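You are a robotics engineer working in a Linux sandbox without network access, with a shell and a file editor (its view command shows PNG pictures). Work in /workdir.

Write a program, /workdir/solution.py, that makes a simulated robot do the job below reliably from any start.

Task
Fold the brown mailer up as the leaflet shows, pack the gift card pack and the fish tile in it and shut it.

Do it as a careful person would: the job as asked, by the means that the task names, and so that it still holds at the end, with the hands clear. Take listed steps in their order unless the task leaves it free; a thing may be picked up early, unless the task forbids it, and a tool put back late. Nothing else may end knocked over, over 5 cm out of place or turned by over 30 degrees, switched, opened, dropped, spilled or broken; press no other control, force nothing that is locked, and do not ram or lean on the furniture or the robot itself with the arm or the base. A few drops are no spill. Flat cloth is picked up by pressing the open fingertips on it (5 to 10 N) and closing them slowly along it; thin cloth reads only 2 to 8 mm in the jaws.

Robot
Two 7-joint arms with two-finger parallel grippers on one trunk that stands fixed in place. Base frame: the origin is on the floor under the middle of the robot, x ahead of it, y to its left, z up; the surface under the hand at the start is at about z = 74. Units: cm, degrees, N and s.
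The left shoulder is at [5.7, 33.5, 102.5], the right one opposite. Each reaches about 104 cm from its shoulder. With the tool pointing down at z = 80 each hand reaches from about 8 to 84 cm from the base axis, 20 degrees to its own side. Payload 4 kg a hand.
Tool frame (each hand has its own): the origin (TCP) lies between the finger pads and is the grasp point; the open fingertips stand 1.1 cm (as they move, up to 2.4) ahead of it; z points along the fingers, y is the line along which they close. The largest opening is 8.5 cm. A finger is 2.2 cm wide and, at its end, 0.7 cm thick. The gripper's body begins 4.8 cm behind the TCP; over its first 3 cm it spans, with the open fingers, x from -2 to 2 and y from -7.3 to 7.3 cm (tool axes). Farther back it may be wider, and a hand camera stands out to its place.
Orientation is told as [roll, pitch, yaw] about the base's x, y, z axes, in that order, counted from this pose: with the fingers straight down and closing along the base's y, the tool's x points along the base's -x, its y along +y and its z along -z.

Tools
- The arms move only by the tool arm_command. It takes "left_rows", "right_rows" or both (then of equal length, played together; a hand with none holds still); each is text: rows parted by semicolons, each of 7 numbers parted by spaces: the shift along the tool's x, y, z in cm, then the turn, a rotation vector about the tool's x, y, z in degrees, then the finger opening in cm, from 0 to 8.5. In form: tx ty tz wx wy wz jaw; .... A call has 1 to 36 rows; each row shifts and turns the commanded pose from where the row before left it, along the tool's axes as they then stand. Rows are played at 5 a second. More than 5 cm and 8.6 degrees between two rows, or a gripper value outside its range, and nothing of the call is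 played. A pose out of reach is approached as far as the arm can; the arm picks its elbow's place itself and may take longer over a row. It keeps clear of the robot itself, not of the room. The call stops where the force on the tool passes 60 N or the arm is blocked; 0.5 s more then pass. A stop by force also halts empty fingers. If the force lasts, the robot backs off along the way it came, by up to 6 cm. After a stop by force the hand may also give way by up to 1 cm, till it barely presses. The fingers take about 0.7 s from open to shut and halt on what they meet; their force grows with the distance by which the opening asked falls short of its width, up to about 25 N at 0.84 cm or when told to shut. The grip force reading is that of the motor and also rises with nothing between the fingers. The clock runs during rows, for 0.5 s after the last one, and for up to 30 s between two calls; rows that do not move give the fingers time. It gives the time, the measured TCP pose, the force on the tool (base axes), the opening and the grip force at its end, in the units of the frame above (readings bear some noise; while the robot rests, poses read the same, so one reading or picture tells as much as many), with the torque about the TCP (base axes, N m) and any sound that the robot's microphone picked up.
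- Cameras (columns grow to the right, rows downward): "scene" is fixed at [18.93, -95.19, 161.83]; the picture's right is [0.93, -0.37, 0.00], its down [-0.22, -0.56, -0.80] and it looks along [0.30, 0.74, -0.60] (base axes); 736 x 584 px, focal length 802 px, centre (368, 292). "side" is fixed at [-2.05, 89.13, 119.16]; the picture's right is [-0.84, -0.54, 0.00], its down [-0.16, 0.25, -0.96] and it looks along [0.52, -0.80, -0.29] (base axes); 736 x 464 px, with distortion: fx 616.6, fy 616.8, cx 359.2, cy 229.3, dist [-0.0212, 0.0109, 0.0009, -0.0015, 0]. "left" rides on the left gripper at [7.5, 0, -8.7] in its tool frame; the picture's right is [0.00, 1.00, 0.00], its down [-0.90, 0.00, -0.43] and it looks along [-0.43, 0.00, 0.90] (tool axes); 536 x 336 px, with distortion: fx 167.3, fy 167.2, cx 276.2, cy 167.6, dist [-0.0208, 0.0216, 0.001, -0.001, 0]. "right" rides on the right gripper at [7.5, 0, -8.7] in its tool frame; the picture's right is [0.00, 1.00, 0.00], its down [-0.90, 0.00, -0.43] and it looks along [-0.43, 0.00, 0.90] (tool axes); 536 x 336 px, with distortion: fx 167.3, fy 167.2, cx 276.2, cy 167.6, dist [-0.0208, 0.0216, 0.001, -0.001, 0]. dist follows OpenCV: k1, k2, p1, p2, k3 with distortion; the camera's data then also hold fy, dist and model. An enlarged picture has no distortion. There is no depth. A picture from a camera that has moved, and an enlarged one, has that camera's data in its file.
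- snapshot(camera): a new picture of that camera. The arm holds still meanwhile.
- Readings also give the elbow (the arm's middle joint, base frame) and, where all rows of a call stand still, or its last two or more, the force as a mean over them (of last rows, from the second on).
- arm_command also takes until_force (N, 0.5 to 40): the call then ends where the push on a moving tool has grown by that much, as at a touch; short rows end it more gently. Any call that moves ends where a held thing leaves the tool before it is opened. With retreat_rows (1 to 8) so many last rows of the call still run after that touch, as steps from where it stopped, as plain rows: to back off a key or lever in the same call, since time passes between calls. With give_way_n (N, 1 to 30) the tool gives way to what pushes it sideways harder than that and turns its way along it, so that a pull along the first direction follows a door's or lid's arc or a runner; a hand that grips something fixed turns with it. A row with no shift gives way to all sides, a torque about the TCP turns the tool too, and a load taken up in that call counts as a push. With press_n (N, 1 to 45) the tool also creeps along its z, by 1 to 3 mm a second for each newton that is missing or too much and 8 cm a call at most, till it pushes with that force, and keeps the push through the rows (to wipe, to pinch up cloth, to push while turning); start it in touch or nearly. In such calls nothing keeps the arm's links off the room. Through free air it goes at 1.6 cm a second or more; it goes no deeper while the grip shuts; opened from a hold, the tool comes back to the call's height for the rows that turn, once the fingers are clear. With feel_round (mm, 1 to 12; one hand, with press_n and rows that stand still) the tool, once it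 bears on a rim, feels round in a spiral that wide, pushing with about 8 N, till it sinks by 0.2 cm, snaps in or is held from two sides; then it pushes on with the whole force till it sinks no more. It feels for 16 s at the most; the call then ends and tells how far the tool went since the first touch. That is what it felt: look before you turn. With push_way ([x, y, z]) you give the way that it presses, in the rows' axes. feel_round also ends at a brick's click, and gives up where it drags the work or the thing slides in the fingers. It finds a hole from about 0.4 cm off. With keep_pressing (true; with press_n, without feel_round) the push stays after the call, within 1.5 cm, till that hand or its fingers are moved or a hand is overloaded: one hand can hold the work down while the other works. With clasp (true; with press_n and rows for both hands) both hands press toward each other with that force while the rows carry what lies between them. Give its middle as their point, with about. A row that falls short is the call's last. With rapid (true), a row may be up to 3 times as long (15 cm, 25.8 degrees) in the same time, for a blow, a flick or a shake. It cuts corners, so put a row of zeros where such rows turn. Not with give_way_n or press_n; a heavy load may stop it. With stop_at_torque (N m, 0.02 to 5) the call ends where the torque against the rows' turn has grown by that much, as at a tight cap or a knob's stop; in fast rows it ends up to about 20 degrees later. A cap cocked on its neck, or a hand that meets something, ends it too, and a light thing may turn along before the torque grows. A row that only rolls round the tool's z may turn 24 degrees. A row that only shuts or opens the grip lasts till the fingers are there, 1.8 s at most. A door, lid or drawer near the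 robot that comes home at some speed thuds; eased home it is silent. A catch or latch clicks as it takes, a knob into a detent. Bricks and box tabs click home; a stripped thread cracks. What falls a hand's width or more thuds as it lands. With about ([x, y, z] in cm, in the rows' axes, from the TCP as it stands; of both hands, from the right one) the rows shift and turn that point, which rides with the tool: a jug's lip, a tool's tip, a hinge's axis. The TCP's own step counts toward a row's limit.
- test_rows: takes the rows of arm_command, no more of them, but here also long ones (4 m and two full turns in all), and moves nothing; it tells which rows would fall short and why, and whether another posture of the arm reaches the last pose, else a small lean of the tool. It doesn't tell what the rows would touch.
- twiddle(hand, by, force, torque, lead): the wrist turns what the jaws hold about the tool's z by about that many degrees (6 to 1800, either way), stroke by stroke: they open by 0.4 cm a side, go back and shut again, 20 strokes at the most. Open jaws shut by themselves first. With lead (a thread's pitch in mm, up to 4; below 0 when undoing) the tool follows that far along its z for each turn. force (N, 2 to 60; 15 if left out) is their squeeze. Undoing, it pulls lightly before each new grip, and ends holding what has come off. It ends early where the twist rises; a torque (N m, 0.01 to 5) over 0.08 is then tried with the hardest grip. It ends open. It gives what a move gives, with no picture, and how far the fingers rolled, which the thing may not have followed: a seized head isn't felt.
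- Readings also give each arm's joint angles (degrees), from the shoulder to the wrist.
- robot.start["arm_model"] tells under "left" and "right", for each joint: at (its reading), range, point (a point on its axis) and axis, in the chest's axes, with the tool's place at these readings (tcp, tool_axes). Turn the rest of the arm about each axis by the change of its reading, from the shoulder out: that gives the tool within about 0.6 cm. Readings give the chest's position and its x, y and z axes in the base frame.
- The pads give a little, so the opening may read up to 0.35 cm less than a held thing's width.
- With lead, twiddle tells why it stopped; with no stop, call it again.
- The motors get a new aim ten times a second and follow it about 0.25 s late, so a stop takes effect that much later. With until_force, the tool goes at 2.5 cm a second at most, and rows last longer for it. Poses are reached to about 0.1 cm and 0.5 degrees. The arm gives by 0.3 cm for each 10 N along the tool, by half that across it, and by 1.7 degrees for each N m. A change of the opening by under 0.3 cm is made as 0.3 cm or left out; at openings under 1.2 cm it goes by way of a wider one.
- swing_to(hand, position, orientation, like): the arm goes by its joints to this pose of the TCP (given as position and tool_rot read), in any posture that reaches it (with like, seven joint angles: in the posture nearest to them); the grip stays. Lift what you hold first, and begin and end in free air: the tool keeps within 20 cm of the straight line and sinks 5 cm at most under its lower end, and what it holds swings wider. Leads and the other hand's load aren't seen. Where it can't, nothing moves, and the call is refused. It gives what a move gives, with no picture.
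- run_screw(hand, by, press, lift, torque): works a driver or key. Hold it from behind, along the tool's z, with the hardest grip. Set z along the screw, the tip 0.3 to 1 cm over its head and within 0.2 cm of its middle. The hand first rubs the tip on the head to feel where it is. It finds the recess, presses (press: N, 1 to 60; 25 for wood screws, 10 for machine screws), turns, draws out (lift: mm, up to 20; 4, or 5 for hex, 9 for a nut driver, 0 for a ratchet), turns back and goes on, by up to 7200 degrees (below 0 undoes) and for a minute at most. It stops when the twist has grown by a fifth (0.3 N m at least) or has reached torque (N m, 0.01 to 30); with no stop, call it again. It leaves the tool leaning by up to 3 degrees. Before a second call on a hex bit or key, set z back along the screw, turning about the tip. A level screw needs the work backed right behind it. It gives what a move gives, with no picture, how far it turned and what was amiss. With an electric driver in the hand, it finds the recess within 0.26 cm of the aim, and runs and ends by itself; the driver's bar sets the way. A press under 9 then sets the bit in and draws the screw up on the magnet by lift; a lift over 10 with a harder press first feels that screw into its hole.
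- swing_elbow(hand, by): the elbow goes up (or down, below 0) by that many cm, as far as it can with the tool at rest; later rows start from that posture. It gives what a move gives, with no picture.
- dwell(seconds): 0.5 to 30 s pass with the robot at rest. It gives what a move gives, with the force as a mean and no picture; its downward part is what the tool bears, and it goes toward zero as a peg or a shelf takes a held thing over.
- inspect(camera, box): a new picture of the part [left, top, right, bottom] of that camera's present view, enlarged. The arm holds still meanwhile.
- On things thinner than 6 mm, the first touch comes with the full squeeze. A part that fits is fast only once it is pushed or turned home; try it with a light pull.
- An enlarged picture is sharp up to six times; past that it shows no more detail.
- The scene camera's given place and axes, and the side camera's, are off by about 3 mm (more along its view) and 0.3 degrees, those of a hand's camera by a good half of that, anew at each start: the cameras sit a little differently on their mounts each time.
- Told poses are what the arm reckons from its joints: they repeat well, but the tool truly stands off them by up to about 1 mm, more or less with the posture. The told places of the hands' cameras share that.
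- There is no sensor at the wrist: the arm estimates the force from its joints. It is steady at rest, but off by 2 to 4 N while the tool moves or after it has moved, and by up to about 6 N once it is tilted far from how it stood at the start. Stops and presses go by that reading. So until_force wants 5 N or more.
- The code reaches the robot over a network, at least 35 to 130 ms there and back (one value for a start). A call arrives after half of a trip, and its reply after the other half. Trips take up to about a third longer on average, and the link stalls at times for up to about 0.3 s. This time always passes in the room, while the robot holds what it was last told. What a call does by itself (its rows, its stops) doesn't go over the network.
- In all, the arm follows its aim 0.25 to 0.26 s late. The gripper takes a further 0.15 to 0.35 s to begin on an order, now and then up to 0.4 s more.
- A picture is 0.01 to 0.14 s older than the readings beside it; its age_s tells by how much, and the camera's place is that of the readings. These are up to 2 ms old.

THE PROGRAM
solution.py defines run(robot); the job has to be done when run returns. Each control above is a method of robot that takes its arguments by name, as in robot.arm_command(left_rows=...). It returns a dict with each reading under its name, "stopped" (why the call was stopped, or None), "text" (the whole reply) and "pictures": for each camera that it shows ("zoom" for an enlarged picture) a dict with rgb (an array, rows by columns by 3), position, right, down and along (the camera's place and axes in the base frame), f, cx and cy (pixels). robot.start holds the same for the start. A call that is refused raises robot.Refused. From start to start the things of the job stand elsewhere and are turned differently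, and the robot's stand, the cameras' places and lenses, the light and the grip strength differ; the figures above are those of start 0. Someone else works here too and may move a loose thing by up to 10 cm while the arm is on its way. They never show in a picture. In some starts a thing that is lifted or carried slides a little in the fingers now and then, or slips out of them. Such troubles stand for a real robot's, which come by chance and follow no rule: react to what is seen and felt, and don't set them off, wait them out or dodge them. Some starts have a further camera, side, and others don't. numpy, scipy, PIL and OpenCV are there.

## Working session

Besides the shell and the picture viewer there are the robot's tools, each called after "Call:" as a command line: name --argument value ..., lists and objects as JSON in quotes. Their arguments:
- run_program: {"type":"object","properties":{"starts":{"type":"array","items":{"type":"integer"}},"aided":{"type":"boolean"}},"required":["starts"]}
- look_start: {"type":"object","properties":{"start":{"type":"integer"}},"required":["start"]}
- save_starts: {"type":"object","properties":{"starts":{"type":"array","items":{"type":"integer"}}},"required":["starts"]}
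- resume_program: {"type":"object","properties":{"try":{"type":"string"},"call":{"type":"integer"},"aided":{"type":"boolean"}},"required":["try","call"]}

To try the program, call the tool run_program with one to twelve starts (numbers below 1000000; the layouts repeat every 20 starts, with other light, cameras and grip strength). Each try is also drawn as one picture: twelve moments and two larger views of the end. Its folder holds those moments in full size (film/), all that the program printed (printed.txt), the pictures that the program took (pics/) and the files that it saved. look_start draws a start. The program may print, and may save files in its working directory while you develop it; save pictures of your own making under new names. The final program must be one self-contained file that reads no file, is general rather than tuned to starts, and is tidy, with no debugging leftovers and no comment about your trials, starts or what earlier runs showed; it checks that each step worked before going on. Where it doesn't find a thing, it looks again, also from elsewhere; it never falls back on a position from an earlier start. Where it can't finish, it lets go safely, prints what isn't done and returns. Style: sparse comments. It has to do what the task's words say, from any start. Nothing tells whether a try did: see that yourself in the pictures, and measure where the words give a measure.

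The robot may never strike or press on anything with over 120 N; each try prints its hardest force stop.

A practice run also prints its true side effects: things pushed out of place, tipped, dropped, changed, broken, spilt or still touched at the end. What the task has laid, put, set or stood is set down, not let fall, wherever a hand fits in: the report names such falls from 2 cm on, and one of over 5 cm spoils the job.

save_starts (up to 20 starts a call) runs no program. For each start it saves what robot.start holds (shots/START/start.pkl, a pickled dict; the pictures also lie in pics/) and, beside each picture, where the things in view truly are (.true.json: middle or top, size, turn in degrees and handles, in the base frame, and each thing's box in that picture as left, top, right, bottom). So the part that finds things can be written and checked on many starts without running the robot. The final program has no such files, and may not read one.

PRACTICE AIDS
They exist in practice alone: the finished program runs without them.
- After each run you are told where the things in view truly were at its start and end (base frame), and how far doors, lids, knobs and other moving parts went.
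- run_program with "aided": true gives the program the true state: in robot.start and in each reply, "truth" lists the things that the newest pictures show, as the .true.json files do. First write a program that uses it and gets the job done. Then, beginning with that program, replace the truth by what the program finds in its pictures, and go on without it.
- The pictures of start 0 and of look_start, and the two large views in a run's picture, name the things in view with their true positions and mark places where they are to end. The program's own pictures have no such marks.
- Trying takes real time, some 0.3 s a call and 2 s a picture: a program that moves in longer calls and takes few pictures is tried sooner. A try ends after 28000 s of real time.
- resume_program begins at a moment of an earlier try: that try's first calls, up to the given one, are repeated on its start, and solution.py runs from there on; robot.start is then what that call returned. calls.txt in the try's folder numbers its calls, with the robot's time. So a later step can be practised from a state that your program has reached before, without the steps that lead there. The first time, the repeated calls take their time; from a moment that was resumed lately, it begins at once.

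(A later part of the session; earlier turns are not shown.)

```bash
cd /workdir; ls; wc -l src/*.py; cmp solution.py /tmp/final_v3.py && echo same; cat src/c_job.py
```

```text
dev
pics
runs
shots
solution.py
src
start0
  274 src/a_base.py
  299 src/b_see.py
  800 src/c_job.py
   13 src/d_run.py
 1386 total
same
SURVEYS = [(42, 22, 38), (54, 26, 36), (36, 16, 42)]
FOLD, WALL, LID, TUCK = (-20, 130), (60, 100), (-70, 91), (0, 100)
PITCH = -15


def locked_angles(s):
    return {('outer', s): 89.6, ('ridge', s): 88, ('inner', s): 91, ('front ear', s): 89.5, ('back ear', s): 89.5,
            'front': 89.5, 'back': 90}


class Job:
    def __init__(self, robot):
        self.robot = robot
        self.arms = Arms(robot)
        self.go = self.arms.go
        self.z = 74.0
        self.table = None
        self.box = Thing('mailer', z=self.z)
        self.box.state.update(dict.fromkeys(HINGES, 0.0))
        self.items = {name: Thing(name, z=self.z) for name in ITEMS}
        self.slots = {}
        self.locked = set()
        self.doubted = None
        self.mounts = {}
        for hand in HANDS:
            picture, (place, rot) = robot.start['pictures'][hand], self.arms.pose(hand)
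            self.mounts[hand] = ((np.array(picture['position']) - place) @ rot,
                                 np.array([picture[k] for k in ('right', 'down', 'along')]) @ rot,
                                 picture['f'], vec(picture['cx'], picture['cy']), vec(*picture['rgb'].shape[1::-1]))

    # Seeing

    def view(self, hand, points=None):
        """A picture by a hand's camera, enlarged around the points."""
        offset, turn, f, centre, size = self.mounts[hand]
        low, high = vec(0, 0), size
        if points is not None:
            place, rot = self.arms.pose(hand)
            at = Camera(place + rot @ offset, turn @ rot.T, f, centre).project(points)
            at = np.clip(at, 0, size)
            half = size / 2 * np.clip(((np.ptp(at, axis=0) + 50) / size).max(), 0.25, 1)
            middle = np.clip((at.min(0) + at.max(0)) / 2, half, size - half)
            low, high = middle - half, middle + half
        reply = self.robot.inspect(camera=hand, box=[int(round(n)) for n in (*low, *high)])
        return View(reply['pictures']['zoom'], self.z)

    def hover(self, x, y, apart, height):
        """Takes the hands, pointing down, to both sides of a place in free air."""
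        arms = self.arms
        ways = {hand: (vec(x, y - SIDE[hand] * apart, self.z + height), DOWN, 0) for hand in HANDS}
        arrived = arms.attempt(ways)
        twisted = [hand for hand in HANDS if not arrived or arms.is_twisted(hand)]
        if twisted:
            arms.attempt({hand: (vec(*arms.tip(hand)[:2], self.z + 38), None, 0) for hand in HANDS})
            for hand in twisted:
                arms.untwist(hand, vec(44, -SIDE[hand] * 26, self.z + 40))
        if twisted or any(np.linalg.norm(arms.tip(hand) - ways[hand][0]) > 0.3 for hand in HANDS):
            arms.sync()
            self.go(ways, step=4)

    def survey(self, which):
        x, apart, height = SURVEYS[which]
        self.hover(x, 0, apart, height)
        return [self.view(hand) for hand in HANDS]

    def fit(self, thing, views, free=None, search=False):
        """Brings the thing's state up to date, if the pictures bear one out."""
        fit = Fit(thing, views, self.table, free)
        last_seen = [thing.state] if 'x' in thing.state else []
        for state in map(fit.refine, chain(last_seen, fit.search() if search else [])):
            if fit.misfit(state) < 0.12:
                thing.state = state
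                return True
        return False

    def find(self, thing, free=None):
        for which in range(len(SURVEYS)):
            if self.fit(thing, self.survey(which), free, search=True):
                return
        raise Unfinished('the %s is not to be seen' % thing.name)

    def stand_by(self):
        self.hover(np.clip(self.box['x'] + 4, 40, 56), np.clip(self.box['y'], -12, 12), 20, 28)

    def look(self, free=None):
        """Measures the mailer's place and, unless a side's lock fixes them, the hinges in `free`."""
        fixed = {hinge for s in self.locked for hinge in locked_angles(s)}
        free = {hinge: span for hinge, span in (free or {}).items() if hinge not in fixed}
        for _ in range(2):
            before = self.box.frame()
            self.stand_by()
            if not self.fit(self.box, [self.view(hand, self.box.corners()) for hand in HANDS], free):
                self.find(self.box, free)
            if self.box.frame().near(before, 3, 10):
                return

    def look_across(self, free):
        """Measures again from low on both sides, where a lid that stands ajar shows."""
        self.look(free)
        f = self.box.frame()
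        self.go({hand: (f(s * 22, 3, 14), f.lean(s * 25, 0, -f.U), 0) for hand, s in SIDE.items()}, step=3)
        self.fit(self.box, [self.view(hand, self.box.corners()) for hand in HANDS], free)
        self.stand_by()

    def is_in_place(self, which=HANDS):
        """A last look from close by. A doubt is not raised twice about the same place."""
        f = self.box.frame()
        if self.doubted and f.near(self.doubted, 0.5, 2):
            return True
        if Fit(self.box, [self.view(hand, self.box.corners()) for hand in which], self.table).misfit(self.box.state) < 0.2:
            return True
        self.doubted = f
        return False

    def confirm(self):
        if not self.is_in_place():
            raise Trouble('the mailer seems to have been moved')

    def map_table(self, views):
        """Returns whether the pictures show both the table and the leaflet."""
        try:
            self.table = Table(views, self.z)
        except Trouble:
            return False
        return self.table.leaflet.any()

    def start(self):
        views = self.survey(0) + self.survey(1)
        if not self.map_table(views):
            views += self.survey(2)
            self.table = Table(views, self.z)
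        for thing in (self.box, *self.items.values()):
            if not self.fit(thing, views, search=True):
                self.find(thing)
        self.feel_table()
        self.table = Table(views, self.z)

    def feel_table(self):
        table = self.table
        things = [thing.corners() for thing in (self.box, *self.items.values())]
        room = table.room(table.open & ~table.cover(things))
        reach = np.linalg.norm(table.points - vec(48, -22, self.z), axis=2)
        spot = table.points.reshape(-1, 3)[np.argmax(np.minimum(room, 7) - 0.1 * reach)]
        hand = 'right' if spot[1] < 10 else 'left'
        self.go({hand: [(spot + Z * 20, DOWN, 0), (spot + Z * 2, DOWN, 0)]}, step=4)
        if not self.go({hand: (spot - Z * 2, DOWN, 0)}, step=0.15, may_stop=True, until_force=6):
            raise Unfinished('the table is not at the height expected')
        self.z = self.arms.tip(hand)[2]
        self.go({hand: (spot + Z * 28, DOWN, 0)}, step=4)
        for thing in (self.box, *self.items.values()):
            thing.state['z'] = self.z

    # Where the mailer lies for each part of the work

    def laid_out(self, y=2, yaw=-90):
        """Midway between the robot and the leaflet."""
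        reach = self.flat_at(Frame(0, y, yaw, self.z))[:, 0]
        return Frame(min(max(self.table.edge + 21.5, 18 - reach.min()), self.table.foot - 1.6 - reach.max()), y, yaw, self.z)

    def drawn_in(self):
        return Frame(max(self.table.edge + 8, min(39, self.table.foot - 36.5)), -6, -100, self.z)

    def middle(self):
        return Frame(max(42.5, self.table.edge + 12), 0, -90, self.z)

    def flat_at(self, frame):
        return self.box.corners({**self.box.state, **dict.fromkeys(HINGES, 0), 'x': frame.x, 'y': frame.y, 'yaw': frame.yaw})

    def route(self):
        """Frames that take the flat blank to where it is laid out, clear of the leaflet."""
        first, last = self.box.frame(), self.laid_out()
        turn = int(abs(wrap(last.yaw - first.yaw)) / 4) + 2
        turning = [self.laid_out(f.y, f.yaw) for f in (first.toward(last, share) for share in np.linspace(0, 1, turn))]
        slide = int(abs(turning[0].x - first.x))
        return [first.toward(turning[0], i / (slide + 1)) for i in range(slide + 1)] + turning

    # The two things to be packed

    def in_the_way(self):
        drawn, middle = self.drawn_in(), self.middle()
        zones = [self.flat_at(f) for f in (*self.route(), drawn)]
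        zones.append([drawn(u, v, 0) for u in (0, 25) for v in (4, 20)])
        zones.append([middle(u, v, 0) for u in (-26, 26) for v in (-10, 10)])
        return self.table.cover(zones)

    def hand_for(self, item):
        return 'left' if item['y'] > self.box['y'] else 'right'

    def grip_yaw(self, item):
        """Of the two ways to grip a thing across its width, the one within the wrist's range."""
        hand = self.hand_for(item)
        x, y, _ = item.frame().origin - SHOULDER[hand]
        middle = np.degrees(np.arctan2(y, x)) - SIDE[hand] * 68
        return middle + wrap(item['yaw'] + 90 - middle, 180)

    def is_clear(self, item):
        return self.table.at(self.table.room(~self.in_the_way()), item.corners()).min() > 1

    def bulges(self, item, pitch):
        return item.frame().origin + BULGES @ rpy(0, pitch, self.grip_yaw(item)).T

    def gap(self, item, pitch, at=None):
        """How much room the mailer, where it stands or at another frame, leaves for a grip at this pitch."""
        f = self.box.frame()
        mailer, hand = f.local(self.box.corners()), (at or f).local(self.bulges(item, pitch))
        return np.linalg.norm(hand - np.clip(hand, mailer.min(0), mailer.max(0)), axis=1).min() - 2.5

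    def leeway(self, item, pitch):
        """The least room that the arm's reach, the mailer and the leaflet leave for a grip at this pitch."""
        reach = wrist_range(self.hand_for(item), item.frame()(0, 0, 3), rpy(0, pitch, self.grip_yaw(item)))
        leaflet = self.table.at(self.table.room(~self.table.leaflet), self.bulges(item, pitch)[:3]).min() - 1
        return min(reach - 29, 70.5 - reach, self.gap(item, pitch), leaflet)

    def make_room(self, item):
        """Draws the mailer aside from a thing that lies too close by."""
        f, middle, s = self.box.frame(), self.middle(), SIDE[self.hand_for(item)]
        if self.gap(item, PITCH) < 0:
            goals = [Frame(middle.x, s * y, middle.yaw, self.z) for y in (0, 4, 8, 12) if y > s * f.y + 2.5]
            if goals:
                self.place(max(goals, key=lambda goal: min(self.gap(item, PITCH, goal), 2)))

    def take_up(self, item, pitches):
        """Grips a thing across its width and lifts it just off the table. Returns the hand, its pitch and its yaw."""
        arms = self.arms
        for _ in range(4):
            f, hand, yaw = item.frame(), self.hand_for(item), self.grip_yaw(item)
            pitch = max(pitches, key=lambda p: min(self.leeway(item, p), 0.5))
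            if self.gap(item, pitch) < -1.5:
                raise Trouble('the %s lies too close to the mailer' % item.name)
            rot, halfway = rpy(0, pitch, yaw), vec(*(arms.tip(hand) + f.origin)[:2] / 2, self.z + 26)
            self.go({hand: [(within_reach(hand, tip, r), r, 7.4)
                            for tip, r in ((halfway, rpy(0, 0, yaw / 2)), (f(0, 0, 16), rot), (f(0, 0, 6), rot))]}, step=4)
            if self.fit(item, [self.view(hand, item.corners())]) and item.frame().near(f, 1.5, 12):
                f = item.frame()
                yaw += wrap(f.yaw + 90 - yaw, 180)
                rot = rpy(0, pitch, yaw)
                self.go({hand: (f(0, 0, 2.8), rot, 7.4)}, step=1.2)
                blocked = self.go({hand: (f(0, 0, 0.7), rot, 7.4)}, step=0.5, may_stop=True, until_force=7)
                if not blocked and self.fit(item, [self.view(hand, item.corners())]) and item.frame().near(f, 0.8, 8):
                    arms.jaws(hand, ITEMS[item.name][0] + 0.3)
                    arms.jaws(hand, ITEMS[item.name][0] - 0.9)
                    self.carry(hand, item, (f(0, 0, 1.8), rot, None), 0.6)
                    return hand, pitch, yaw
            self.go({hand: (within_reach(hand, f(0, 0, 12), rot), rot, 7.4)}, step=3)
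            self.look_at(item, hand)
        raise Trouble('the %s does not lie still' % item.name)

    def carry(self, hand, item, way, step=2.5):
        if self.go({hand: way}, step=step, may_stop=True) or abs(self.arms.opening(hand) - ITEMS[item.name][0]) > 0.5:
            raise Trouble('the %s is not in the fingers' % item.name)

    def under(self, hand):
        closing = self.arms.pose(hand)[1][:, 1]
        return Frame(*self.arms.tip(hand)[:2], np.degrees(np.arctan2(closing[1], closing[0])), self.z)

    def held_at(self, hand, item):
        """Measures a thing that is held just above the table. Returns its frame, or None."""
        held = Thing(item.name, z=self.z + 1.1)
        held.put(self.under(hand))
        return held.frame() if self.fit(held, [self.view(hand, held.corners())]) else None

    def set_down(self, hand, item):
        item.put(self.under(hand))
        self.go({hand: (item.frame()(0, 0, 0.7), None, None)}, step=0.4, may_stop=True, until_force=8)
        self.arms.jaws(hand, 7.4)
        self.go({hand: (item.frame()(0, 0, 12), None, 7.4)}, step=3)

    def park(self, item):
        hand, pitch, _ = self.take_up(item, (0, 20, -20))
        table, rot = self.table, rpy(0, pitch, -SIDE[hand] * 30)
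        others = [other.corners() for other in self.items.values() if other is not item]
        reach = [wrist_range(hand, table.points, r) for r in (rot, rpy(0, PITCH, -SIDE[hand] * 30))]
        room = np.minimum.reduce([table.room(~self.in_the_way()) - 5.5, table.room(table.top) - 5,
                                  table.room(~table.leaflet) - 9, table.room(~table.cover(others)) - 7,
                                  np.minimum(*reach) - 30.5, 66 - np.maximum(*reach)])
        way = np.linalg.norm(table.points - item.frame().origin, axis=2)
        spot = table.points.reshape(-1, 3)[np.argmax(np.minimum(room, 1) * 20 - way)]
        self.carry(hand, item, (spot + Z * 1.8, rot, None))
        self.set_down(hand, item)

    def look_at(self, item, hand):
        found = self.fit(item, [self.view(hand)], search=True)
        self.go({hand: (within_reach(hand, vec(*self.arms.tip(hand)[:2], self.z + 26), DOWN), None, None)}, step=4)
        if not found:
            self.find(item)

    def pack(self, item):
        self.make_room(item)
        self.set_aside(item, lambda: self.leeway(item, PITCH) > 0)
        hand, _, yaw = self.take_up(item, (PITCH,))
        f, s = self.box.frame(), SIDE[hand]
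        slot = -s if s in self.slots.values() else s
        u, v, _ = f.local(item.frame().origin)
        level = rpy(0, PITCH, f.yaw + 90)
        rot, beside = turned(f.V * -slot * 10) @ level, (f(s * 21, -1, 1.8), level, None)
        self.carry(hand, item, [(f(s * max(s * u, 26), v - np.clip(v - 10, 0, 4), 1.8), None, None),
                                (f(s * max((s * u + 21) / 2, 26), max(v / 2, 1), 1.8), rpy(0, PITCH, yaw / 2), None),
< truncated lines 312-532 >
...{hand: [(f(s * 9.4, 2.5, 10), level, 3), (f(s * 9.4, 2.5, 2.6), level, 3)]})
        self.press_ridge(s)
        self.go({hand: [(f(s * 9.4, -2, 10), None, None), (f(s * 18, -2, 18), level, 0)]})
        if arms.opening(other) > 0.12:
            arms.jaws(other, 3)
        self.go({other: [(arms.tip(other) + Z * 9, None, None), (f(-s * 20, -2, 18), None, 0)]})

    def raise_side(self, s):
        """Turns the inner wall up and draws the outer wall up after it."""
        f, hand = self.box.frame(), hands(s)[0]
        self.turn_up(hand, f(s * 16.62, 0, 0), s * f.U, 5.83, -f.U, jaw=4, depth=2.4)
        self.arms.ease(26)
        arc = map(cs, np.linspace(10, 91, 16))
        self.go({hand: [(f(s * (9.83 + 6.79 * c), 0, 1.65 + 6.79 * n), None, 0) for c, n in arc]})
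        self.arms.wait(3)
        self.box.state.update({('outer', s): 47, ('inner', s): 25})
        self.go({hand: [(None, None, 3), (f(s * 11, 0, 15.5), None, 3), (f(s * 25, 0, 17), f.lean(s * 20, 0, -f.U), 3)]})

    def right_back_wall(self, hand):
        """Holds the back wall upright by one ear; leaning either way, it would jam the side that is rolled in."""
        arms, f, s = self.arms, self.box.frame(), SIDE[hand]
        level = f.lean(0, 0, -f.U)
        self.go({hand: [(arms.tip(hand) + Z * 8.5, None, 0), (f(s * 10, 2, 9), level, 4.5),
                        (f(s * 10, 2.3, 2.8), level, 4.5), (f(s * 9.5, 2.3, 2.8), level, 0.7)]}, step=1.5)
        idle = arms.lift_force(hand)
        arms.pinch(hand)
        self.go({hand: (f(s * 9.5, 1.9, 1.7), f.lean(0, -10, -f.U), 0)}, step=0.3)
        arms.bear(hand, 15, idle)
        self.go({hand: (arms.tip(hand) + Z * 0.25 + f.V * 0.1, None, None)})

    def roll_side(self, s):
        """One finger holds the outer wall up while the other rolls the inner wall over it and down."""
        f, hand = self.box.frame(), hands(s)[0]

        def jaws(u_in, z_in, u_out, z_out):
            tilt = np.degrees(np.arctan2(z_in - z_out, u_out - u_in))
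            opening = np.hypot(u_out - u_in, z_in - z_out)
            return f(s * (u_in + u_out) / 2, 2.5, (z_in + z_out) / 2), f.lean(s * tilt, 0, -f.U), opening

        def rolled(angle):
            c, n = cs(angle)
            return jaws(9.2 - 3.9 * c, 6.3 - 3.9 * n, 10, np.interp(angle, (-30, 0, 45, 90), (3.6, 3.3, 2.5, 2.4)))

        self.go({hand: [jaws(24, 12, 28, 7.5), jaws(18.5, 8.5, 22.5, 4)]})
        self.go({hand: [jaws(15.5, 8.5, 19.5, 4), jaws(12.5, 9, 16.5, 4.5), jaws(9.5, 9.3, 13.5, 4.8)]}, step=1)
        self.go({hand: [jaws(7.8, 9, 11.5, 4.3), jaws(6.6, 8.4, 10.2, 3.6)]}, step=0.7)
        self.go({hand: [rolled(angle) for angle in np.linspace(-25, 78, 22)]})
        self.go({hand: [jaws(8.55, 2.6, 10.05, 2.6)] * 3})

    def press_ridge(self, s):
        """Tilted astride the wall, the palm comes down on the ridge and presses the tabs into their slots."""
        arms, f, (hand, other) = self.arms, self.box.frame(), hands(s)
        self.go({hand: (f(s * 9.4, 2.8, 2.8), f.lean(0, -35, -f.U), 1.5)}, step=1, turn=5)
        arms.jaws(hand, 0.9)
        arms.heard, idle = '', arms.lift_force(hand)
        self.go({hand: (f(s * 9.4, 2.8, 1.3), None, None)}, step=0.3, may_stop=True)
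        for force in (20, 30, 38, 15, 38, 44, 15, 44):
            arms.bear(hand, force, idle)
            arms.wait(1)
            if 'click' in arms.heard:
                break
            if force >= 30 and 0.12 < arms.opening(other) < 1:
                arms.jaws(other, 3)
        arms.bear(hand, 42, idle)
        arms.wait(2)
        if 'click' in arms.heard:
            # With the tabs home, the pinch would only keep the ridge from settling.
            self.go({hand: (None, None, 2.5)}, may_stop=True)
        arms.wait(2)
        self.go({hand: (arms.tip(hand) + Z * 0.6, None, None)}, may_stop=True)
        arms.jaws(hand, 2.5)
        self.box.state.update(locked_angles(s))
        if 'click' in arms.heard:
            self.locked.add(s)

    @staticmethod
    def lid_axes(f, lean):
        """For a lid that leans back by this angle: a point on it, the way up along it and its inward normal."""
        c, s = cs(lean)
        along, inward = f.V * s + Z * c, Z * s - f.V * c
        return (lambda u, l, d=0: f(u, 6.15, 6.23) + along * l + inward * d), along, inward

    def lid_lean(self):
        return 90 - self.box['back'] - self.box['lid']

    def fold_wing(self, s):
        f, rest = self.box.frame(), self.lid_lean()
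        hand, other = hands(s)
        out = f.U * s
        on, along, inward = self.lid_axes(f, 22)
        holder = axes(out * cs(20)[1] - along * cs(20)[0], inward * s)

        def grip(lean, l, jaw, d=0):
            return self.lid_axes(f, lean)[0](s * (0.5 - (l - 10.5) * 0.36), l, d), holder, jaw

        def push(angle, r=4.0):
            (c, n), (ct, st) = cs(angle), cs(np.interp(angle, (40, 130), (0, 38)))
            return (on(s * (8.7 + r * c + 0.8 * n), 7.2, r * n - 0.8 * c),
                    axes(-(unit(along + out) * ct + inward * st), -inward * s), 0)

        self.go({other: [(f(-s * 12, 8, 28), holder, 5), grip(rest, 19, 5, 1.5)],
                 hand: (f(s * 24, 4, 20), f.lean(s * 35, 0, f.V * s), 0)}, step=2.5)
        self.confirm()
        self.go({other: [grip(rest, 11, 5, 0.8), grip(rest, 10.5, 2), grip(rest, 10.5, 0.7)]}, step=1.5)
        self.arms.pinch(other)
        self.go({other: grip(22, 10.5, 0)}, step=1)
        self.go({hand: [push(-25, 8), *map(push, np.linspace(-25, 160, 30))]})
        self.arms.wait(5)
        self.go({hand: [*map(push, np.linspace(160, 70, 6)), (f(s * 22, 4, 18), None, 0)]})
        self.box.state['wing', s] = 94
        self.go({other: [grip(22, 10.5, 3), grip(22, 19, 3, 1), (f(-s * 18, 6, 28), f.lean(-s * 20, 0, -f.V * s), 0)]})

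    def fold_tuck(self):
        """Bends the flap over in the pinch; the light mailer rocks back on its edge for that."""
        f, rest = self.box.frame(), self.lid_lean()
        first, rock = min(self.box['tuck'], 50) - rest, max(0, 50 - rest)

        def grip(tilt, angle, r, jaw):
            v, z = 11.97 * cs(rest)[1] - 0.15, 6.23 + 11.97 * cs(rest)[0]
            (c, s), (ca, sa) = cs(tilt), cs(angle)
            way = Z * ca - f.V * sa
            return f(0, 6.3 + v * c + z * s, z * c - v * s) + way * r, axes(-way, f.V * ca + Z * sa), jaw

        self.go({'left': (f(-28, 0, 28), DOWN, 0),
                 'right': [(f(10, 8, 30), f.lean(0, 0, f.V), 4), grip(0, first + 10, 10, 4)]}, step=3)
        self.confirm()
        self.go({'right': [grip(0, first, 2.5, 4), grip(0, first, 2.3, 0.7)]})
        self.arms.pinch('right')
        self.go({'right': [grip(rock * t, first + (65 - first) * t, 2.3, 0) for t in np.linspace(0, 1, 11)]})
        self.arms.wait(5)
        last = 68 - rest
        self.go({'right': [grip(rock * (1 - t), 65 + (last - 65) * t, 2.3, 0) for t in np.linspace(0, 1, 5)]})
        self.box.state['tuck'] = 67
        self.go({'right': [grip(0, last, 2.3, 3), grip(0, last, 10, 3), (f(16, -2, 28), DOWN, 0)]})

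    def lower_lid(self):
        """Brings the lid over, wings first, until its crease keeps it half shut."""
        f, rest = self.box.frame(), self.lid_lean()
        U, V = f.U, f.V
        low, high = axes(-(U * 0.7 + V * 0.35 + Z * 0.62), -U), axes(-(U * 0.5 + V * 0.25 + Z * 0.8), -U)
        holder = axes(V * 0.42 + U * 0.25 - Z * 0.91, -U)

        def push(angle, l=7, u=4.5, rot=low, gap=0.15):
            on, _, inward = self.lid_axes(f, -angle)
            return touch(on(u, l, -gap), rot, inward)

        self.go({'left': [(f(-10, -5, 20), DOWN, 0), (f(-3, -6.4, 13), holder, 0)],
                 'right': [(f(22, 8, 18), low, 0), push(-rest - 15, u=16, gap=1)]}, step=3)
        self.confirm()
        self.go({'right': push(-rest - 15, gap=1)}, step=3)
        self.arms.hold_down('left', f(-3, -6.4, 6.4), holder, 22)
        self.go({'right': [*map(push, np.linspace(-rest - 15, 10, 10)),
                           push(20, 8, 3), push(30, 9, 1.5, high), push(40, 9.5, 0, high)]})
        self.arms.wait(3)
        self.go({'left': [(f(-3, -6.5, 7), None, 0), (f(-3, -8, 7.2), None, 0), (f(-6, -11, 8), f.lean(-10, -10, -U), 0),
                          (f(-18, -10, 10), DOWN, 0), (f(-22, -4, 18), DOWN, 0)]})
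        sweep = (45, 8.5), (50, 7), (55, 6), (62, 6), (70, 6), (76, 6)
        self.go({'right': [push(angle, l, 0, high) for angle, l in sweep]})
        self.arms.wait(5)
        self.box.state['lid'] = 42
        self.go({'right': [*(push(angle, 6, 0, high) for angle in (60, 45, 30)), (f(8, 8, 20), high, 0)]})

    def shut(self):
        """One hand straddles the lid's crease and presses the lid down, the other steers the flap in."""
        f = self.box.frame()
        U, V = f.U, f.V
        steer = axes(U * 0.3 + V * 0.3 - Z, -U)

        def straddle(tilt, above=0):
            c, s = cs(tilt)
            closing, up = V * c - Z * s, Z * c + V * s
            return f(0, 6.4, 5.4) - closing * 2.5 + up * above, axes(-(up * cs(25)[0] + U * cs(25)[1]), closing), 5

        def flap(lid, angle, r):
            (on, along, inward), (c, s) = self.lid_axes(f, -lid), cs(angle)
            way = inward * c - along * s
            return touch(on(0, 11.97 + r * c, r * s) - way * 0.15, steer, way)

        self.go({'right': [(f(8, 8, 22), straddle(30)[1], 5), straddle(40, 7)],
                 'left': [(f(-13, -7, 20), DOWN, 0), (f(-1, -11.5, 17), steer, 0)]}, step=3)
        self.confirm()
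        self.go({'right': [straddle(42, 3), straddle(43)]}, step=0.6)
        self.go({'left': [flap(55, angle, 4.3) for angle in (35, *range(45, 121, 5))]})
        for tilt, lid, angle, r in ((38, 61, 119, 4.3), (34.5, 65, 117, 4.1), (31, 69, 114, 3.6), (27.5, 73, 110, 2.9)):
            self.go({'right': straddle(tilt), 'left': flap(lid, angle, r)}, step=0.5)
        self.go({'left': [(f(-1, -9, 9), None, 0), (f(-22, -6, 20), DOWN, 0)]})
        self.go({'right': straddle(13)}, turn=3)
        self.arms.wait(3)
        self.box.state.update(lid=90, tuck=89)
        self.go({'right': [straddle(13, 5), (f(0, -3.5, 9), f.lean(20, 0, V), 0), (f(0, -3.5, 7.5), None, 0)]})
        self.go({'right': (f(0, -3.5, 6.4), None, 0)}, step=0.3)
        self.arms.wait(5)
        self.go({'right': [(f(2, -3.5, 12), None, 0), (f(20, -2, 22), DOWN, 0)]})

    # The course of the job

    def withdraw(self):
        """Lowers what is carried, lets go, backs both hands off along their fingers and raises them, pointing down."""
        arms = self.arms
        arms.holding = None
        arms.sync()
        for hand in HANDS:
            if arms.opening(hand) > max(4.8, arms.aim[hand][2] + 0.4):
                arms.attempt({hand: (vec(*arms.tip(hand)[:2], self.z + 0.7), None, None)}, 0.4, until_force=8)

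        def upright(hand):
            return axes(-Z, arms.pose(hand)[1][:, 1])

        for move in (lambda hand: (arms.tip(hand) + Z * 0.2, None, min(8, max(3, arms.opening(hand) + 1.2))),
                     lambda hand: (arms.tip(hand) - arms.pose(hand)[1][:, 2] * 8, None, None),
                     lambda hand: (arms.tip(hand) + vec(0, -SIDE[hand] * 3, 5), upright(hand), None),
                     lambda hand: (vec(*arms.tip(hand)[:2] - SIDE[hand] * vec(0, 7), self.z + 28), None, None)):
            for hand in HANDS:
                arms.attempt({hand: move(hand)})

    def achieve(self, what, act, measure, done, tries=4):
        for _ in range(tries):
            if done():
                return
            try:
                act()
            except Trouble as trouble:
                print('%s: %s' % (what, trouble))
                self.withdraw()
            measure()
        if not done():
            raise Unfinished(what + ' did not succeed')

    def place(self, goal, free=None):
        self.achieve('moving the mailer', lambda: self.bring_to(goal), lambda: self.look(free),
                     lambda: self.box.frame().near(goal, 2.5, 7))

    def fold(self, what, act, wanted, free=None, at=None, also=lambda: True):
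        """Folds until the hinges are measured within their wanted ranges."""
        free = {**dict.fromkeys(wanted, FOLD), **(free or {})}

        def act_in_place():
            if at:
                self.place(at, free)
            act()

        self.achieve(what, act_in_place, lambda: self.look(free),
                     lambda: also() and all(low <= self.box[hinge] <= high for hinge, (low, high) in wanted.items()))

    def set_aside(self, item, done):
        self.achieve('setting the %s aside' % item.name, lambda: self.park(item),
                     lambda: self.look_at(item, self.hand_for(item)), done)

    def clear_the_table(self):
        for item in self.items.values():
            self.set_aside(item, lambda: self.is_clear(item))

    def lay_out(self):
        self.look()
        self.achieve('laying the blank out', lambda: (self.clear_the_table(), self.shove()), self.look,
                     lambda: self.box.frame().near(self.laid_out(np.clip(self.box['y'], 0, 4)), 1.2, 3.5), tries=6)
        self.clear_the_table()

    def steps(self):
        middle, lid = self.middle(), {'lid': LID, 'tuck': TUCK}
        walls = {'front': WALL, 'back': WALL, **lid}
        yield 'laying the blank out', lambda what: self.lay_out()
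        yield 'the front wall', lambda what: self.fold(what, self.fold_front, {'front': (70, 110)})
        yield 'the back wall', lambda what: self.fold(what, self.fold_back, {'back': (70, 110)}, lid, self.drawn_in())
        for s, side in ((-1, 'left'), (1, 'right')):
            yield 'the %s ears' % side, lambda what, s=s: self.fold(
                what, lambda: self.fold_ears(s), {('front ear', s): (25, 130), ('back ear', s): (25, 130)}, walls, middle)
        for s, side in ((1, 'right'), (-1, 'left')):
            yield 'the %s side' % side, lambda what, s=s: self.fold(
                what, lambda: self.fold_side(s), {('outer', s): (78, 102)},
                {('ridge', s): FOLD, ('inner', s): FOLD, **walls}, middle, lambda: s in self.locked)
        for s, side in ((1, 'right'), (-1, 'left')):
            yield 'the %s wing' % side, lambda what, s=s: self.fold(
                what, lambda: self.fold_wing(s), {('wing', s): (78, 120)}, lid, middle)
        yield 'the tuck flap', lambda what: self.fold(what, self.fold_tuck, {'tuck': (50, 110)}, lid, middle)
        for item in self.items.values():
            yield 'packing the ' + item.name, lambda what, item=item: self.achieve(
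                what, lambda: self.pack(item), lambda: self.look_inside(item), lambda: item.name in self.slots, tries=6)
        yield 'lowering the lid', lambda what: self.fold(what, self.lower_lid, {'lid': (25, 100)}, lid, middle)
        yield 'shutting the lid', lambda what: self.achieve(
            what, self.shut, lambda: self.look_across(lid), lambda: self.box['lid'] > 81 and self.box['tuck'] > 73, tries=3)
```

```bash
cd /workdir; cat src/a_base.py; cat src/d_run.py; cat dev/exp_tail.py
```

```text
"""Fold the mailer as its leaflet shows, pack the gift card pack and the fish tile in it and shut it.

Lengths are in cm, angles in degrees. The mailer has its own axes: u to its right, v toward the lid,
z up from the table. A waypoint is (fingertip place, tool axes, jaw opening); None keeps a value.
"""
import re
from itertools import chain

import cv2
import numpy as np
from scipy.spatial.transform import Rotation

Z = np.array([0.0, 0.0, 1.0])
HANDS = ('left', 'right')
SIDE = {'left': -1, 'right': 1}
POSTURE = [-15, 20, -50, 80, 17, 85, 143]  # joint angles of an arm that has room to turn either way
BULGES = np.array([(10, 0, -11), (0, 7.3, -8), (0, -7.3, -8), (-9, 0, -17)])  # where a hand stands out, in tool axes
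SHOULDER = {'left': np.array([5.7, 33.5, 102.5]), 'right': np.array([5.7, -33.5, 102.5])}


class Trouble(Exception):
    """A move didn't go as planned; the step may be tried again."""


class Unfinished(Exception):
    """The job can't go on."""


def vec(*v):
    return np.array(v, float)


def unit(v):
    return v / np.linalg.norm(v)


def cs(angle):
    return np.cos(np.radians(angle)), np.sin(np.radians(angle))


def wrap(angle, period=360):
    return (angle + period / 2) % period - period / 2


def turned(rotvec):
    return Rotation.from_rotvec(rotvec, degrees=True).as_matrix()


def rpy(roll, pitch, yaw):
    return Rotation.from_euler('xyz', [roll, pitch, yaw], degrees=True).as_matrix() @ np.diag([-1.0, 1.0, -1.0])


def axes(z, y):
    z = unit(z)
    y = unit(y - z * (y @ z))
    return np.column_stack([np.cross(y, z), y, z])


DOWN = rpy(0, 0, 0)


def ahead(jaw):
    """How far the fingertips stand ahead of the TCP."""
    return np.sqrt(5.75 ** 2 - (jaw / 2 - 0.55) ** 2) - 3.3


def pad(point, rot, jaw, toward):
    """Waypoint that puts the inner edge of the fingertip on the side `toward` at the point."""
    return point - np.sign(rot[:, 1] @ toward) * jaw / 2 * rot[:, 1], rot, jaw


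def girth(rot, way):
    """How far the shut fingertips stand out from their middle along a direction."""
    return abs(rot[:, 0] @ way) + 0.6 * abs(rot[:, 1] @ way)


def touch(point, rot, way):
    """Waypoint at which the shut fingertips, going along `way`, meet the point."""
    return point - way * girth(rot, way), rot, 0


def wrist_range(hand, tip, rot=DOWN):
    return np.linalg.norm(tip - 33.4 * rot[:, 2] - SHOULDER[hand], axis=-1)


def within_reach(hand, tip, rot):
    """The place, drawn toward the shoulder as far as the arm's length asks."""
    way = tip - 33.4 * rot[:, 2] - SHOULDER[hand]
    return tip - unit(way) * max(0, np.linalg.norm(way) - 71)


def hands(side):
    """The hand on that side of the mailer, and the other one."""
    return ('right', 'left') if side > 0 else ('left', 'right')


class Frame:
    def __init__(self, x, y, yaw, z):
        self.x, self.y, self.yaw = x, y, yaw
        self.origin = vec(x, y, z)
        c, s = cs(yaw)
        self.rot = np.array([[c, -s, 0], [s, c, 0], [0, 0, 1]])
        self.U, self.V = self.rot[:, 0], self.rot[:, 1]

    def __call__(self, u, v, z):
        return self.origin + self.rot @ vec(u, v, z)

    def local(self, point):
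        return (point - self.origin) @ self.rot

    def lean(self, to_u, to_v, closing):
        """Tool axes of a hand that points down, its wrist leaning by these angles toward u and v."""
        return axes(-(Z + self.U * np.tan(np.radians(to_u)) + self.V * np.tan(np.radians(to_v))), closing)

    def toward(self, other, share):
        return Frame(self.x + (other.x - self.x) * share, self.y + (other.y - self.y) * share,
                     self.yaw + wrap(other.yaw - self.yaw) * share, self.origin[2])

    def near(self, other, shift, turn):
        return np.hypot(self.x - other.x, self.y - other.y) <= shift and abs(wrap(self.yaw - other.yaw)) <= turn


class Arms:
    """Turns waypoints into rows and keeps track of the commanded poses."""

    def __init__(self, robot):
        self.robot = robot
        self.reply = robot.start
        self.aim = {}
        self.holding = None
        self.heard = ''
        for hand in HANDS:
            jaw = self.opening(hand)
            self.aim[hand] = (*self.pose(hand), jaw if jaw > 0.4 else 0)

    def pose(self, hand):
        return np.array(self.reply[hand + '_position']), rpy(*self.reply[hand + '_tool_rot'])

    def opening(self, hand):
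        return float(np.clip(self.reply[hand + '_opening'], 0, 8.5))

    def tip(self, hand):
        place, rot = self.pose(hand)
        return place + rot[:, 2] * ahead(self.opening(hand))

    def aimed_tip(self, hand):
        place, rot, jaw = self.aim[hand]
        return place + rot[:, 2] * ahead(jaw)

    def lift_force(self, hand):
        return self.reply[hand + '_wrist_force'][2]

    def sync(self, *which):
        for hand in which or HANDS:
            self.aim[hand] = (*self.pose(hand), self.aim[hand][2])

    def take(self, reply):
        self.reply = reply
        self.heard += ' '.join(re.findall(r'heard: (.*)', reply['text']))

    def wait(self, seconds):
        self.take(self.robot.dwell(seconds=seconds))

    def is_twisted(self, hand):
        """Whether the arm's posture, with the hand pointing down, leaves no room for the turns to come."""
        joints = self.reply[hand + '_joint angles']
        return joints[2] > 20 or abs(joints[4]) > 90 or min(joints[1], *joints[5:]) < 0

    def untwist(self, hand, position):
        try:
            self.take(self.robot.swing_to(hand=hand, position=list(position), orientation=[0, 0, 0], like=POSTURE))
        except self.robot.Refused as reason:
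            print('The %s arm keeps its posture: %s' % (hand, reason))
        self.sync(hand)

    def trace(self, ways, step, turn):
        """Poses row by row; the hands pass their n-th waypoints together."""
        now = {hand: (self.aimed_tip(hand), *self.aim[hand][1:]) for hand in ways}
        poses = {hand: [] for hand in ways}
        for i in range(max(map(len, ways.values()))):
            legs, count = {}, 1
            for hand, way in ways.items():
                goal = [old if new is None else new for old, new in zip(now[hand], way[min(i, len(way) - 1)])]
                spin = Rotation.from_matrix(now[hand][1].T @ goal[1]).as_rotvec(degrees=True)
                shift = goal[0] - now[hand][0]
                legs[hand] = (now[hand], shift, spin, goal[2])
                count = max(count, int(np.ceil(max(np.linalg.norm(shift) / step, np.linalg.norm(spin) / turn) - 1e-6)))
                now[hand] = goal
            for hand, ((tip, rot, jaw), shift, spin, last_jaw) in legs.items():
                for share in np.arange(1, count + 1) / count:
                    r, j = rot @ turned(spin * share), jaw + (last_jaw - jaw) * share
                    poses[hand].append((tip + shift * share - r[:, 2] * ahead(j), r, j))
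        return poses

    def rows(self, hand, poses):
        place, rot, jaw = self.aim[hand]
        rows = []
        for p, r, jaw in poses:
            shift, spin = rot.T @ (p - place), Rotation.from_matrix(rot.T @ r).as_rotvec(degrees=True)
            shift *= min(1, 4.9 / (np.linalg.norm(shift) + 1e-9))
            spin *= min(1, 8.5 / (np.linalg.norm(spin) + 1e-9))
            rows.append(' '.join('%.4f' % n for n in (*shift, *spin, abs(jaw))))
            place, rot = place + rot @ shift, rot @ turned(spin)
        return ';'.join(rows), (place, rot, jaw)

    def go(self, ways, step=2.0, turn=8.0, may_stop=False, **options):
        """Moves along waypoints, given by hand. Returns why it stopped early, or None."""
        ways = {hand: [way] if isinstance(way, tuple) else way for hand, way in ways.items()}
        if self.holding and self.holding[0] in ways:
            self.holding = None
        poses = self.trace(ways, step, turn)
        done, restarts = 0, 0
        while done < len(next(iter(poses.values()))):
            call = {hand: self.rows(hand, poses[hand][done:done + 36]) for hand in ways}
            self.take(self.robot.arm_command(**{hand + '_rows': call[hand][0] for hand in ways}, **options))
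            self.aim.update({hand: call[hand][1] for hand in ways})
            stopped, text = self.reply['stopped'], self.reply['text']
            if 'out of reach' in text:
                self.sync()
                raise Trouble('a pose is out of reach')
            if not stopped:
                done += 36
                continue
            # A stop slackens both arms, so a hand that holds the work down has to press again.
            self.sync()
            if self.holding:
                self.keep_down(*self.holding)
            if may_stop:
                return stopped
            row = re.search(r'row (\d+)', stopped)
            if 'held thing left' not in stopped or not row or restarts > 3:
                raise Trouble(stopped)
            restarts += 1
            done += int(row[1]) - 1
        return None

    def attempt(self, ways, step=3, **options):
        try:
            return not self.go(ways, step, may_stop=True, **options)
        except Trouble:
            return False

    def jaws(self, hand, opening):
        self.go({hand: (None, None, opening)})

    def bear(self, hand, force, idle):
        """Adjusts the downward push of a hand in touch; `idle` is its force reading in free air."""
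        for _ in range(5):
            lack = force - (self.lift_force(hand) - idle)
            if abs(lack) < 4:
                break
            goal = self.aimed_tip(hand) - Z * np.clip(lack / 25, -0.6, 0.8)
            self.go({hand: (goal, None, None)}, step=0.4, may_stop=True)

    def hold_down(self, hand, point, rot, force):
        self.go({hand: [(point + Z * 8, rot, 0), (point + Z * 1.8, rot, 0)]}, step=3)
        idle = self.lift_force(hand)
        self.go({hand: (point - Z * 0.4, rot, 0)}, step=0.5)
        self.keep_down(hand, force, idle)

    def keep_down(self, hand, force, idle):
        self.holding = None
        self.bear(hand, force, idle)
        self.holding = (hand, force, idle)

    def ease(self, force):
        self.keep_down(self.holding[0], force, self.holding[2])

    def pinch(self, hand):
        self.jaws(hand, 0)
        if self.opening(hand) < 0.12:
            raise Trouble('the fingers missed the card')


def run(robot):
    job = Job(robot)
    left = ['looking the table over', 'all that follows']
    try:
        job.start()
        steps = list(job.steps())
        for i, (what, step) in enumerate(steps):
            left = [name for name, _ in steps[i:]]
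            step(what)
        print('The mailer is folded, packed and shut.')
    except (Trouble, Unfinished, robot.Refused) as reason:
        job.withdraw()
        print('Stopped: %s. Not done: %s.' % (reason, ', '.join(left)))

def run(robot):
    arms = Arms(robot); T = {}
    def show(tag):
        for r in (robot.start, arms.reply, robot.snapshot(camera='scene'), robot.snapshot(camera='left')): T.update({t['name'].replace('brown mailer', '').strip(): t for t in r.get('truth', [])})
        m = T['']
        print(tag, np.round(arms.tip('right'), 1), np.round(arms.reply['right_wrist_force']), 'o%.2f' % arms.opening('right'), m['centre'], m['yaw'], 't%s' % m.get('tilt'),
              [round(T[k]['now'], 1) for k in ('right outer wall', 'right wall top', 'right inner wall', 'front wall', 'back wall', 'right front ear', 'right back ear') if k in T], arms.heard)
        return Frame(*m['centre'][:2], m['yaw'], 74.0)
    arms.aim['right'] = (*arms.pose('right'), 0.9)
    EXP(arms, show, show('start'))
```

```bash
cd /workdir; sed -n 305,420p src/c_job.py
```

```text
        self.carry(hand, item, [*over, (f(slot * 2.4, -slid, 7.5), rot, None)])
        down = [(f(slot * 3.7, -slid, z), rot, None) for z in (2.6, 1.57)]
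        if self.go({hand: down}, step=0.5, may_stop=True, until_force=8) and self.arms.tip(hand)[2] > self.z + 3.8:
            self.carry(hand, item, [*over[::-1], beside])
            self.set_down(hand, item)
            raise Trouble('the %s did not go in' % item.name)
        self.arms.jaws(hand, 6.2)
        self.go({hand: [(f(slot * 2.5, -0.5, 5), rot, 6.2), (f(slot * 2, -3, 14), rot, 6.2), (f(s * 20, -4, 20), DOWN, 0)]})

    def look_inside(self, item):
        """Notes the side of the mailer on which the thing lies in it, or else finds it on the table."""
        self.look()
        f, views = self.box.frame(), []

        def shows(view, mask, least):
            seen = (view.on_plane(self.z + 1.9)[mask] - f.origin[:2]) @ f.rot[:2, :2]
            seen = seen[(np.abs(seen) < (9.3, 6.3)).all(1)]
            if len(seen) * ((view.place[2] - self.z) / view.f) ** 2 > least:
                self.slots[item.name] = 1 if np.median(seen[:, 0]) > 0 else -1
            return item.name in self.slots

        for hand, s in SIDE.items():
            self.go({hand: (f(s * 9, 2, 27), DOWN, 0)}, step=4)
            views.append(self.view(hand, self.box.corners()))
            self.stand_by()
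            if shows(views[-1], views[-1].marks[item.name], 4):
                return
        # A thing that has slipped may lie face down, and then it shows plain white.
        if not self.fit(item, self.survey(0), search=True) and not any(shows(view, view.white, 22) for view in views):
            self.find(item)

    # Folding

    def shove(self):
        """Slides the flat blank between two fingertips set in opposite notches of its outline."""
        frames, table = self.route(), self.table
        room = table.room(table.top)

        def tip(f, notch, gap, z=0.0):
            su, sv, pitch = notch
            U, V, rot = f.U * su, f.V * sv, rpy(0, pitch, 0)
            corner = f(su * 15.2, sv * 6.27, z + 0.02 * abs(pitch))
            return corner + U * (girth(rot, U) + gap) + V * (girth(rot, V) + gap), rot, 0

        def merit(notches):
            count, apart = 0, 99
            for f in frames:
                tips = {hand: tip(f, notches[hand], 0.7)[:2] for hand in HANDS}
                across = tips['left'][0][1] - tips['right'][0][1]
                if across < -8 or not all(27 < wrist_range(hand, *tips[hand]) < 70 for hand in HANDS):
                    break
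                count, apart = count + 1, min(apart, across)
            on_table = all(table.at(room, tip(f, notch, 0.2)[0]) > 0 for f in frames[:count] for notch in notches.values())
            return min(count, 4), on_table, notches['left'][2] == notches['right'][2], count, apart

        notches = max(({'left': (su, sv, left), 'right': (-su, -sv, right)} for su in (-1, 1) for sv in (-1, 1)
                       for left, right in ((0, 0), (-9, 0), (0, -9), (9, 0), (0, 9))), key=merit)
        _, on_table, _, count, _ = merit(notches)
        if count < 2:
            raise Unfinished('the blank is out of reach')
        first, last, level = frames[0], frames[count - 1], -0.12 if on_table else 0.08
        self.go({hand: [tip(first, notches[hand], 1, z) for z in (10, 6)] for hand in HANDS}, step=4)
        self.confirm()
        self.go({hand: [tip(first, notches[hand], 1, z) for z in (1, level)] for hand in HANDS}, step=1)
        self.go({hand: [tip(f, notches[hand], 0.25, level) for f in frames[:count]] for hand in HANDS}, step=0.8)
        self.box.put(last)
        self.go({hand: [tip(last, notches[hand], 0.8, z) for z in (level, 3, 10)] for hand in HANDS}, step=3)

    def turn_up(self, hand, crease, out, length, closing, jaw=4.5, depth=2.0):
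        """Lifts a flat panel by rubbing one fingertip up its free edge, then scoops it upright and pinches it."""
        def at(r, z, lean=7, opening=jaw):
            c, s = cs(lean)
            return pad(crease + out * r + Z * z, axes(-(Z * c + out * s), closing), opening, out)

        self.go({hand: [at(length + 0.9, 6), at(length + 0.9, 1.5)]})
        self.go({hand: at(length + 0.9, -0.15)}, step=0.5)
        self.go({hand: at(length - 1.1, -0.1)}, step=0.25)
        arc = [(length - 1.1 - 0.003 * angle, *cs(angle)) for angle in range(3, 58, 3)]
        self.go({hand: [at(r * c + 0.15 * s, 0.15 + r * s - 0.15 * c) for r, c, s in arc]})
        self.arms.wait(2)
        self.go({hand: [at(length * 0.75 + 0.5, length * 0.6), at(length + 0.6, 2.5, 10), at(length + 0.6, 0.7, 14)]},
                step=1)
        self.go({hand: [at(2.5, 1, 14), at(1, 1.6, 10), at(0.2, depth + 0.1, 0), at(0.3, depth + 0.1, 0, 0.7)]}, step=0.6)
        self.go({hand: (crease + Z * (depth + 0.15), None, None)})
        self.arms.pinch(hand)

    def fold_front(self):
        f = self.box.frame()
        lean = f.lean(-45, 15, -f.U)

        def grip(f, angle, r=2.0, jaw=0):
            c, s = cs(angle)
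            return f(2.5, -6.15 - r * c, 0.15 + r * s), f.lean(0, angle - 90, f.V), jaw

        self.go({'left': [(f(-10, 2, 18), lean, 0), (f(0, 2, 8), lean, 0)],
                 'right': [(f(14, -10, 18), f.lean(0, 0, f.V), 4.5), (f(2.5, -11, 8), f.lean(0, 0, f.V), 4.5)]}, step=3)
        self.confirm()
        self.arms.hold_down('left', f(0, 2, 0), lean, 34)
        self.turn_up('right', f(2.5, -6.15, 0), -f.V, 6.05, f.V)
        self.go({'left': [(f(-3, 2, 4), lean, 0), (f(-24, 4, 20), DOWN, 0)]}, step=3)
        goal = self.drawn_in()
        self.go({'right': [grip(f.toward(goal, share), 90) for share in np.linspace(0, 1, 6)]}, step=1.5)
        self.box.put(goal)
        self.go({'right': [grip(goal, angle) for angle in np.linspace(90, 146, 13)]})
        self.arms.wait(5)
        self.go({'right': [grip(goal, angle) for angle in np.linspace(146, 90, 8)]})
        self.box.state.update({'front': 85, ('front ear', -1): -6, ('front ear', 1): -6})
        self.go({'right': [grip(goal, 90, 2, 3), grip(goal, 90, 12, 3), (goal(16, -2, 22), DOWN, 0)]})

    def fold_back(self):
        """Raises lid and back wall together by the tuck flap, then creases the back wall from behind."""
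        arms, f = self.arms, self.box.frame()
        U, V = f.U, f.V
        on_lid, on_base = f.lean(-25, -32, -U * 0.8 + V * 0.6), f.lean(-10, -27, -U)

        def behind(lean, side=10):
```

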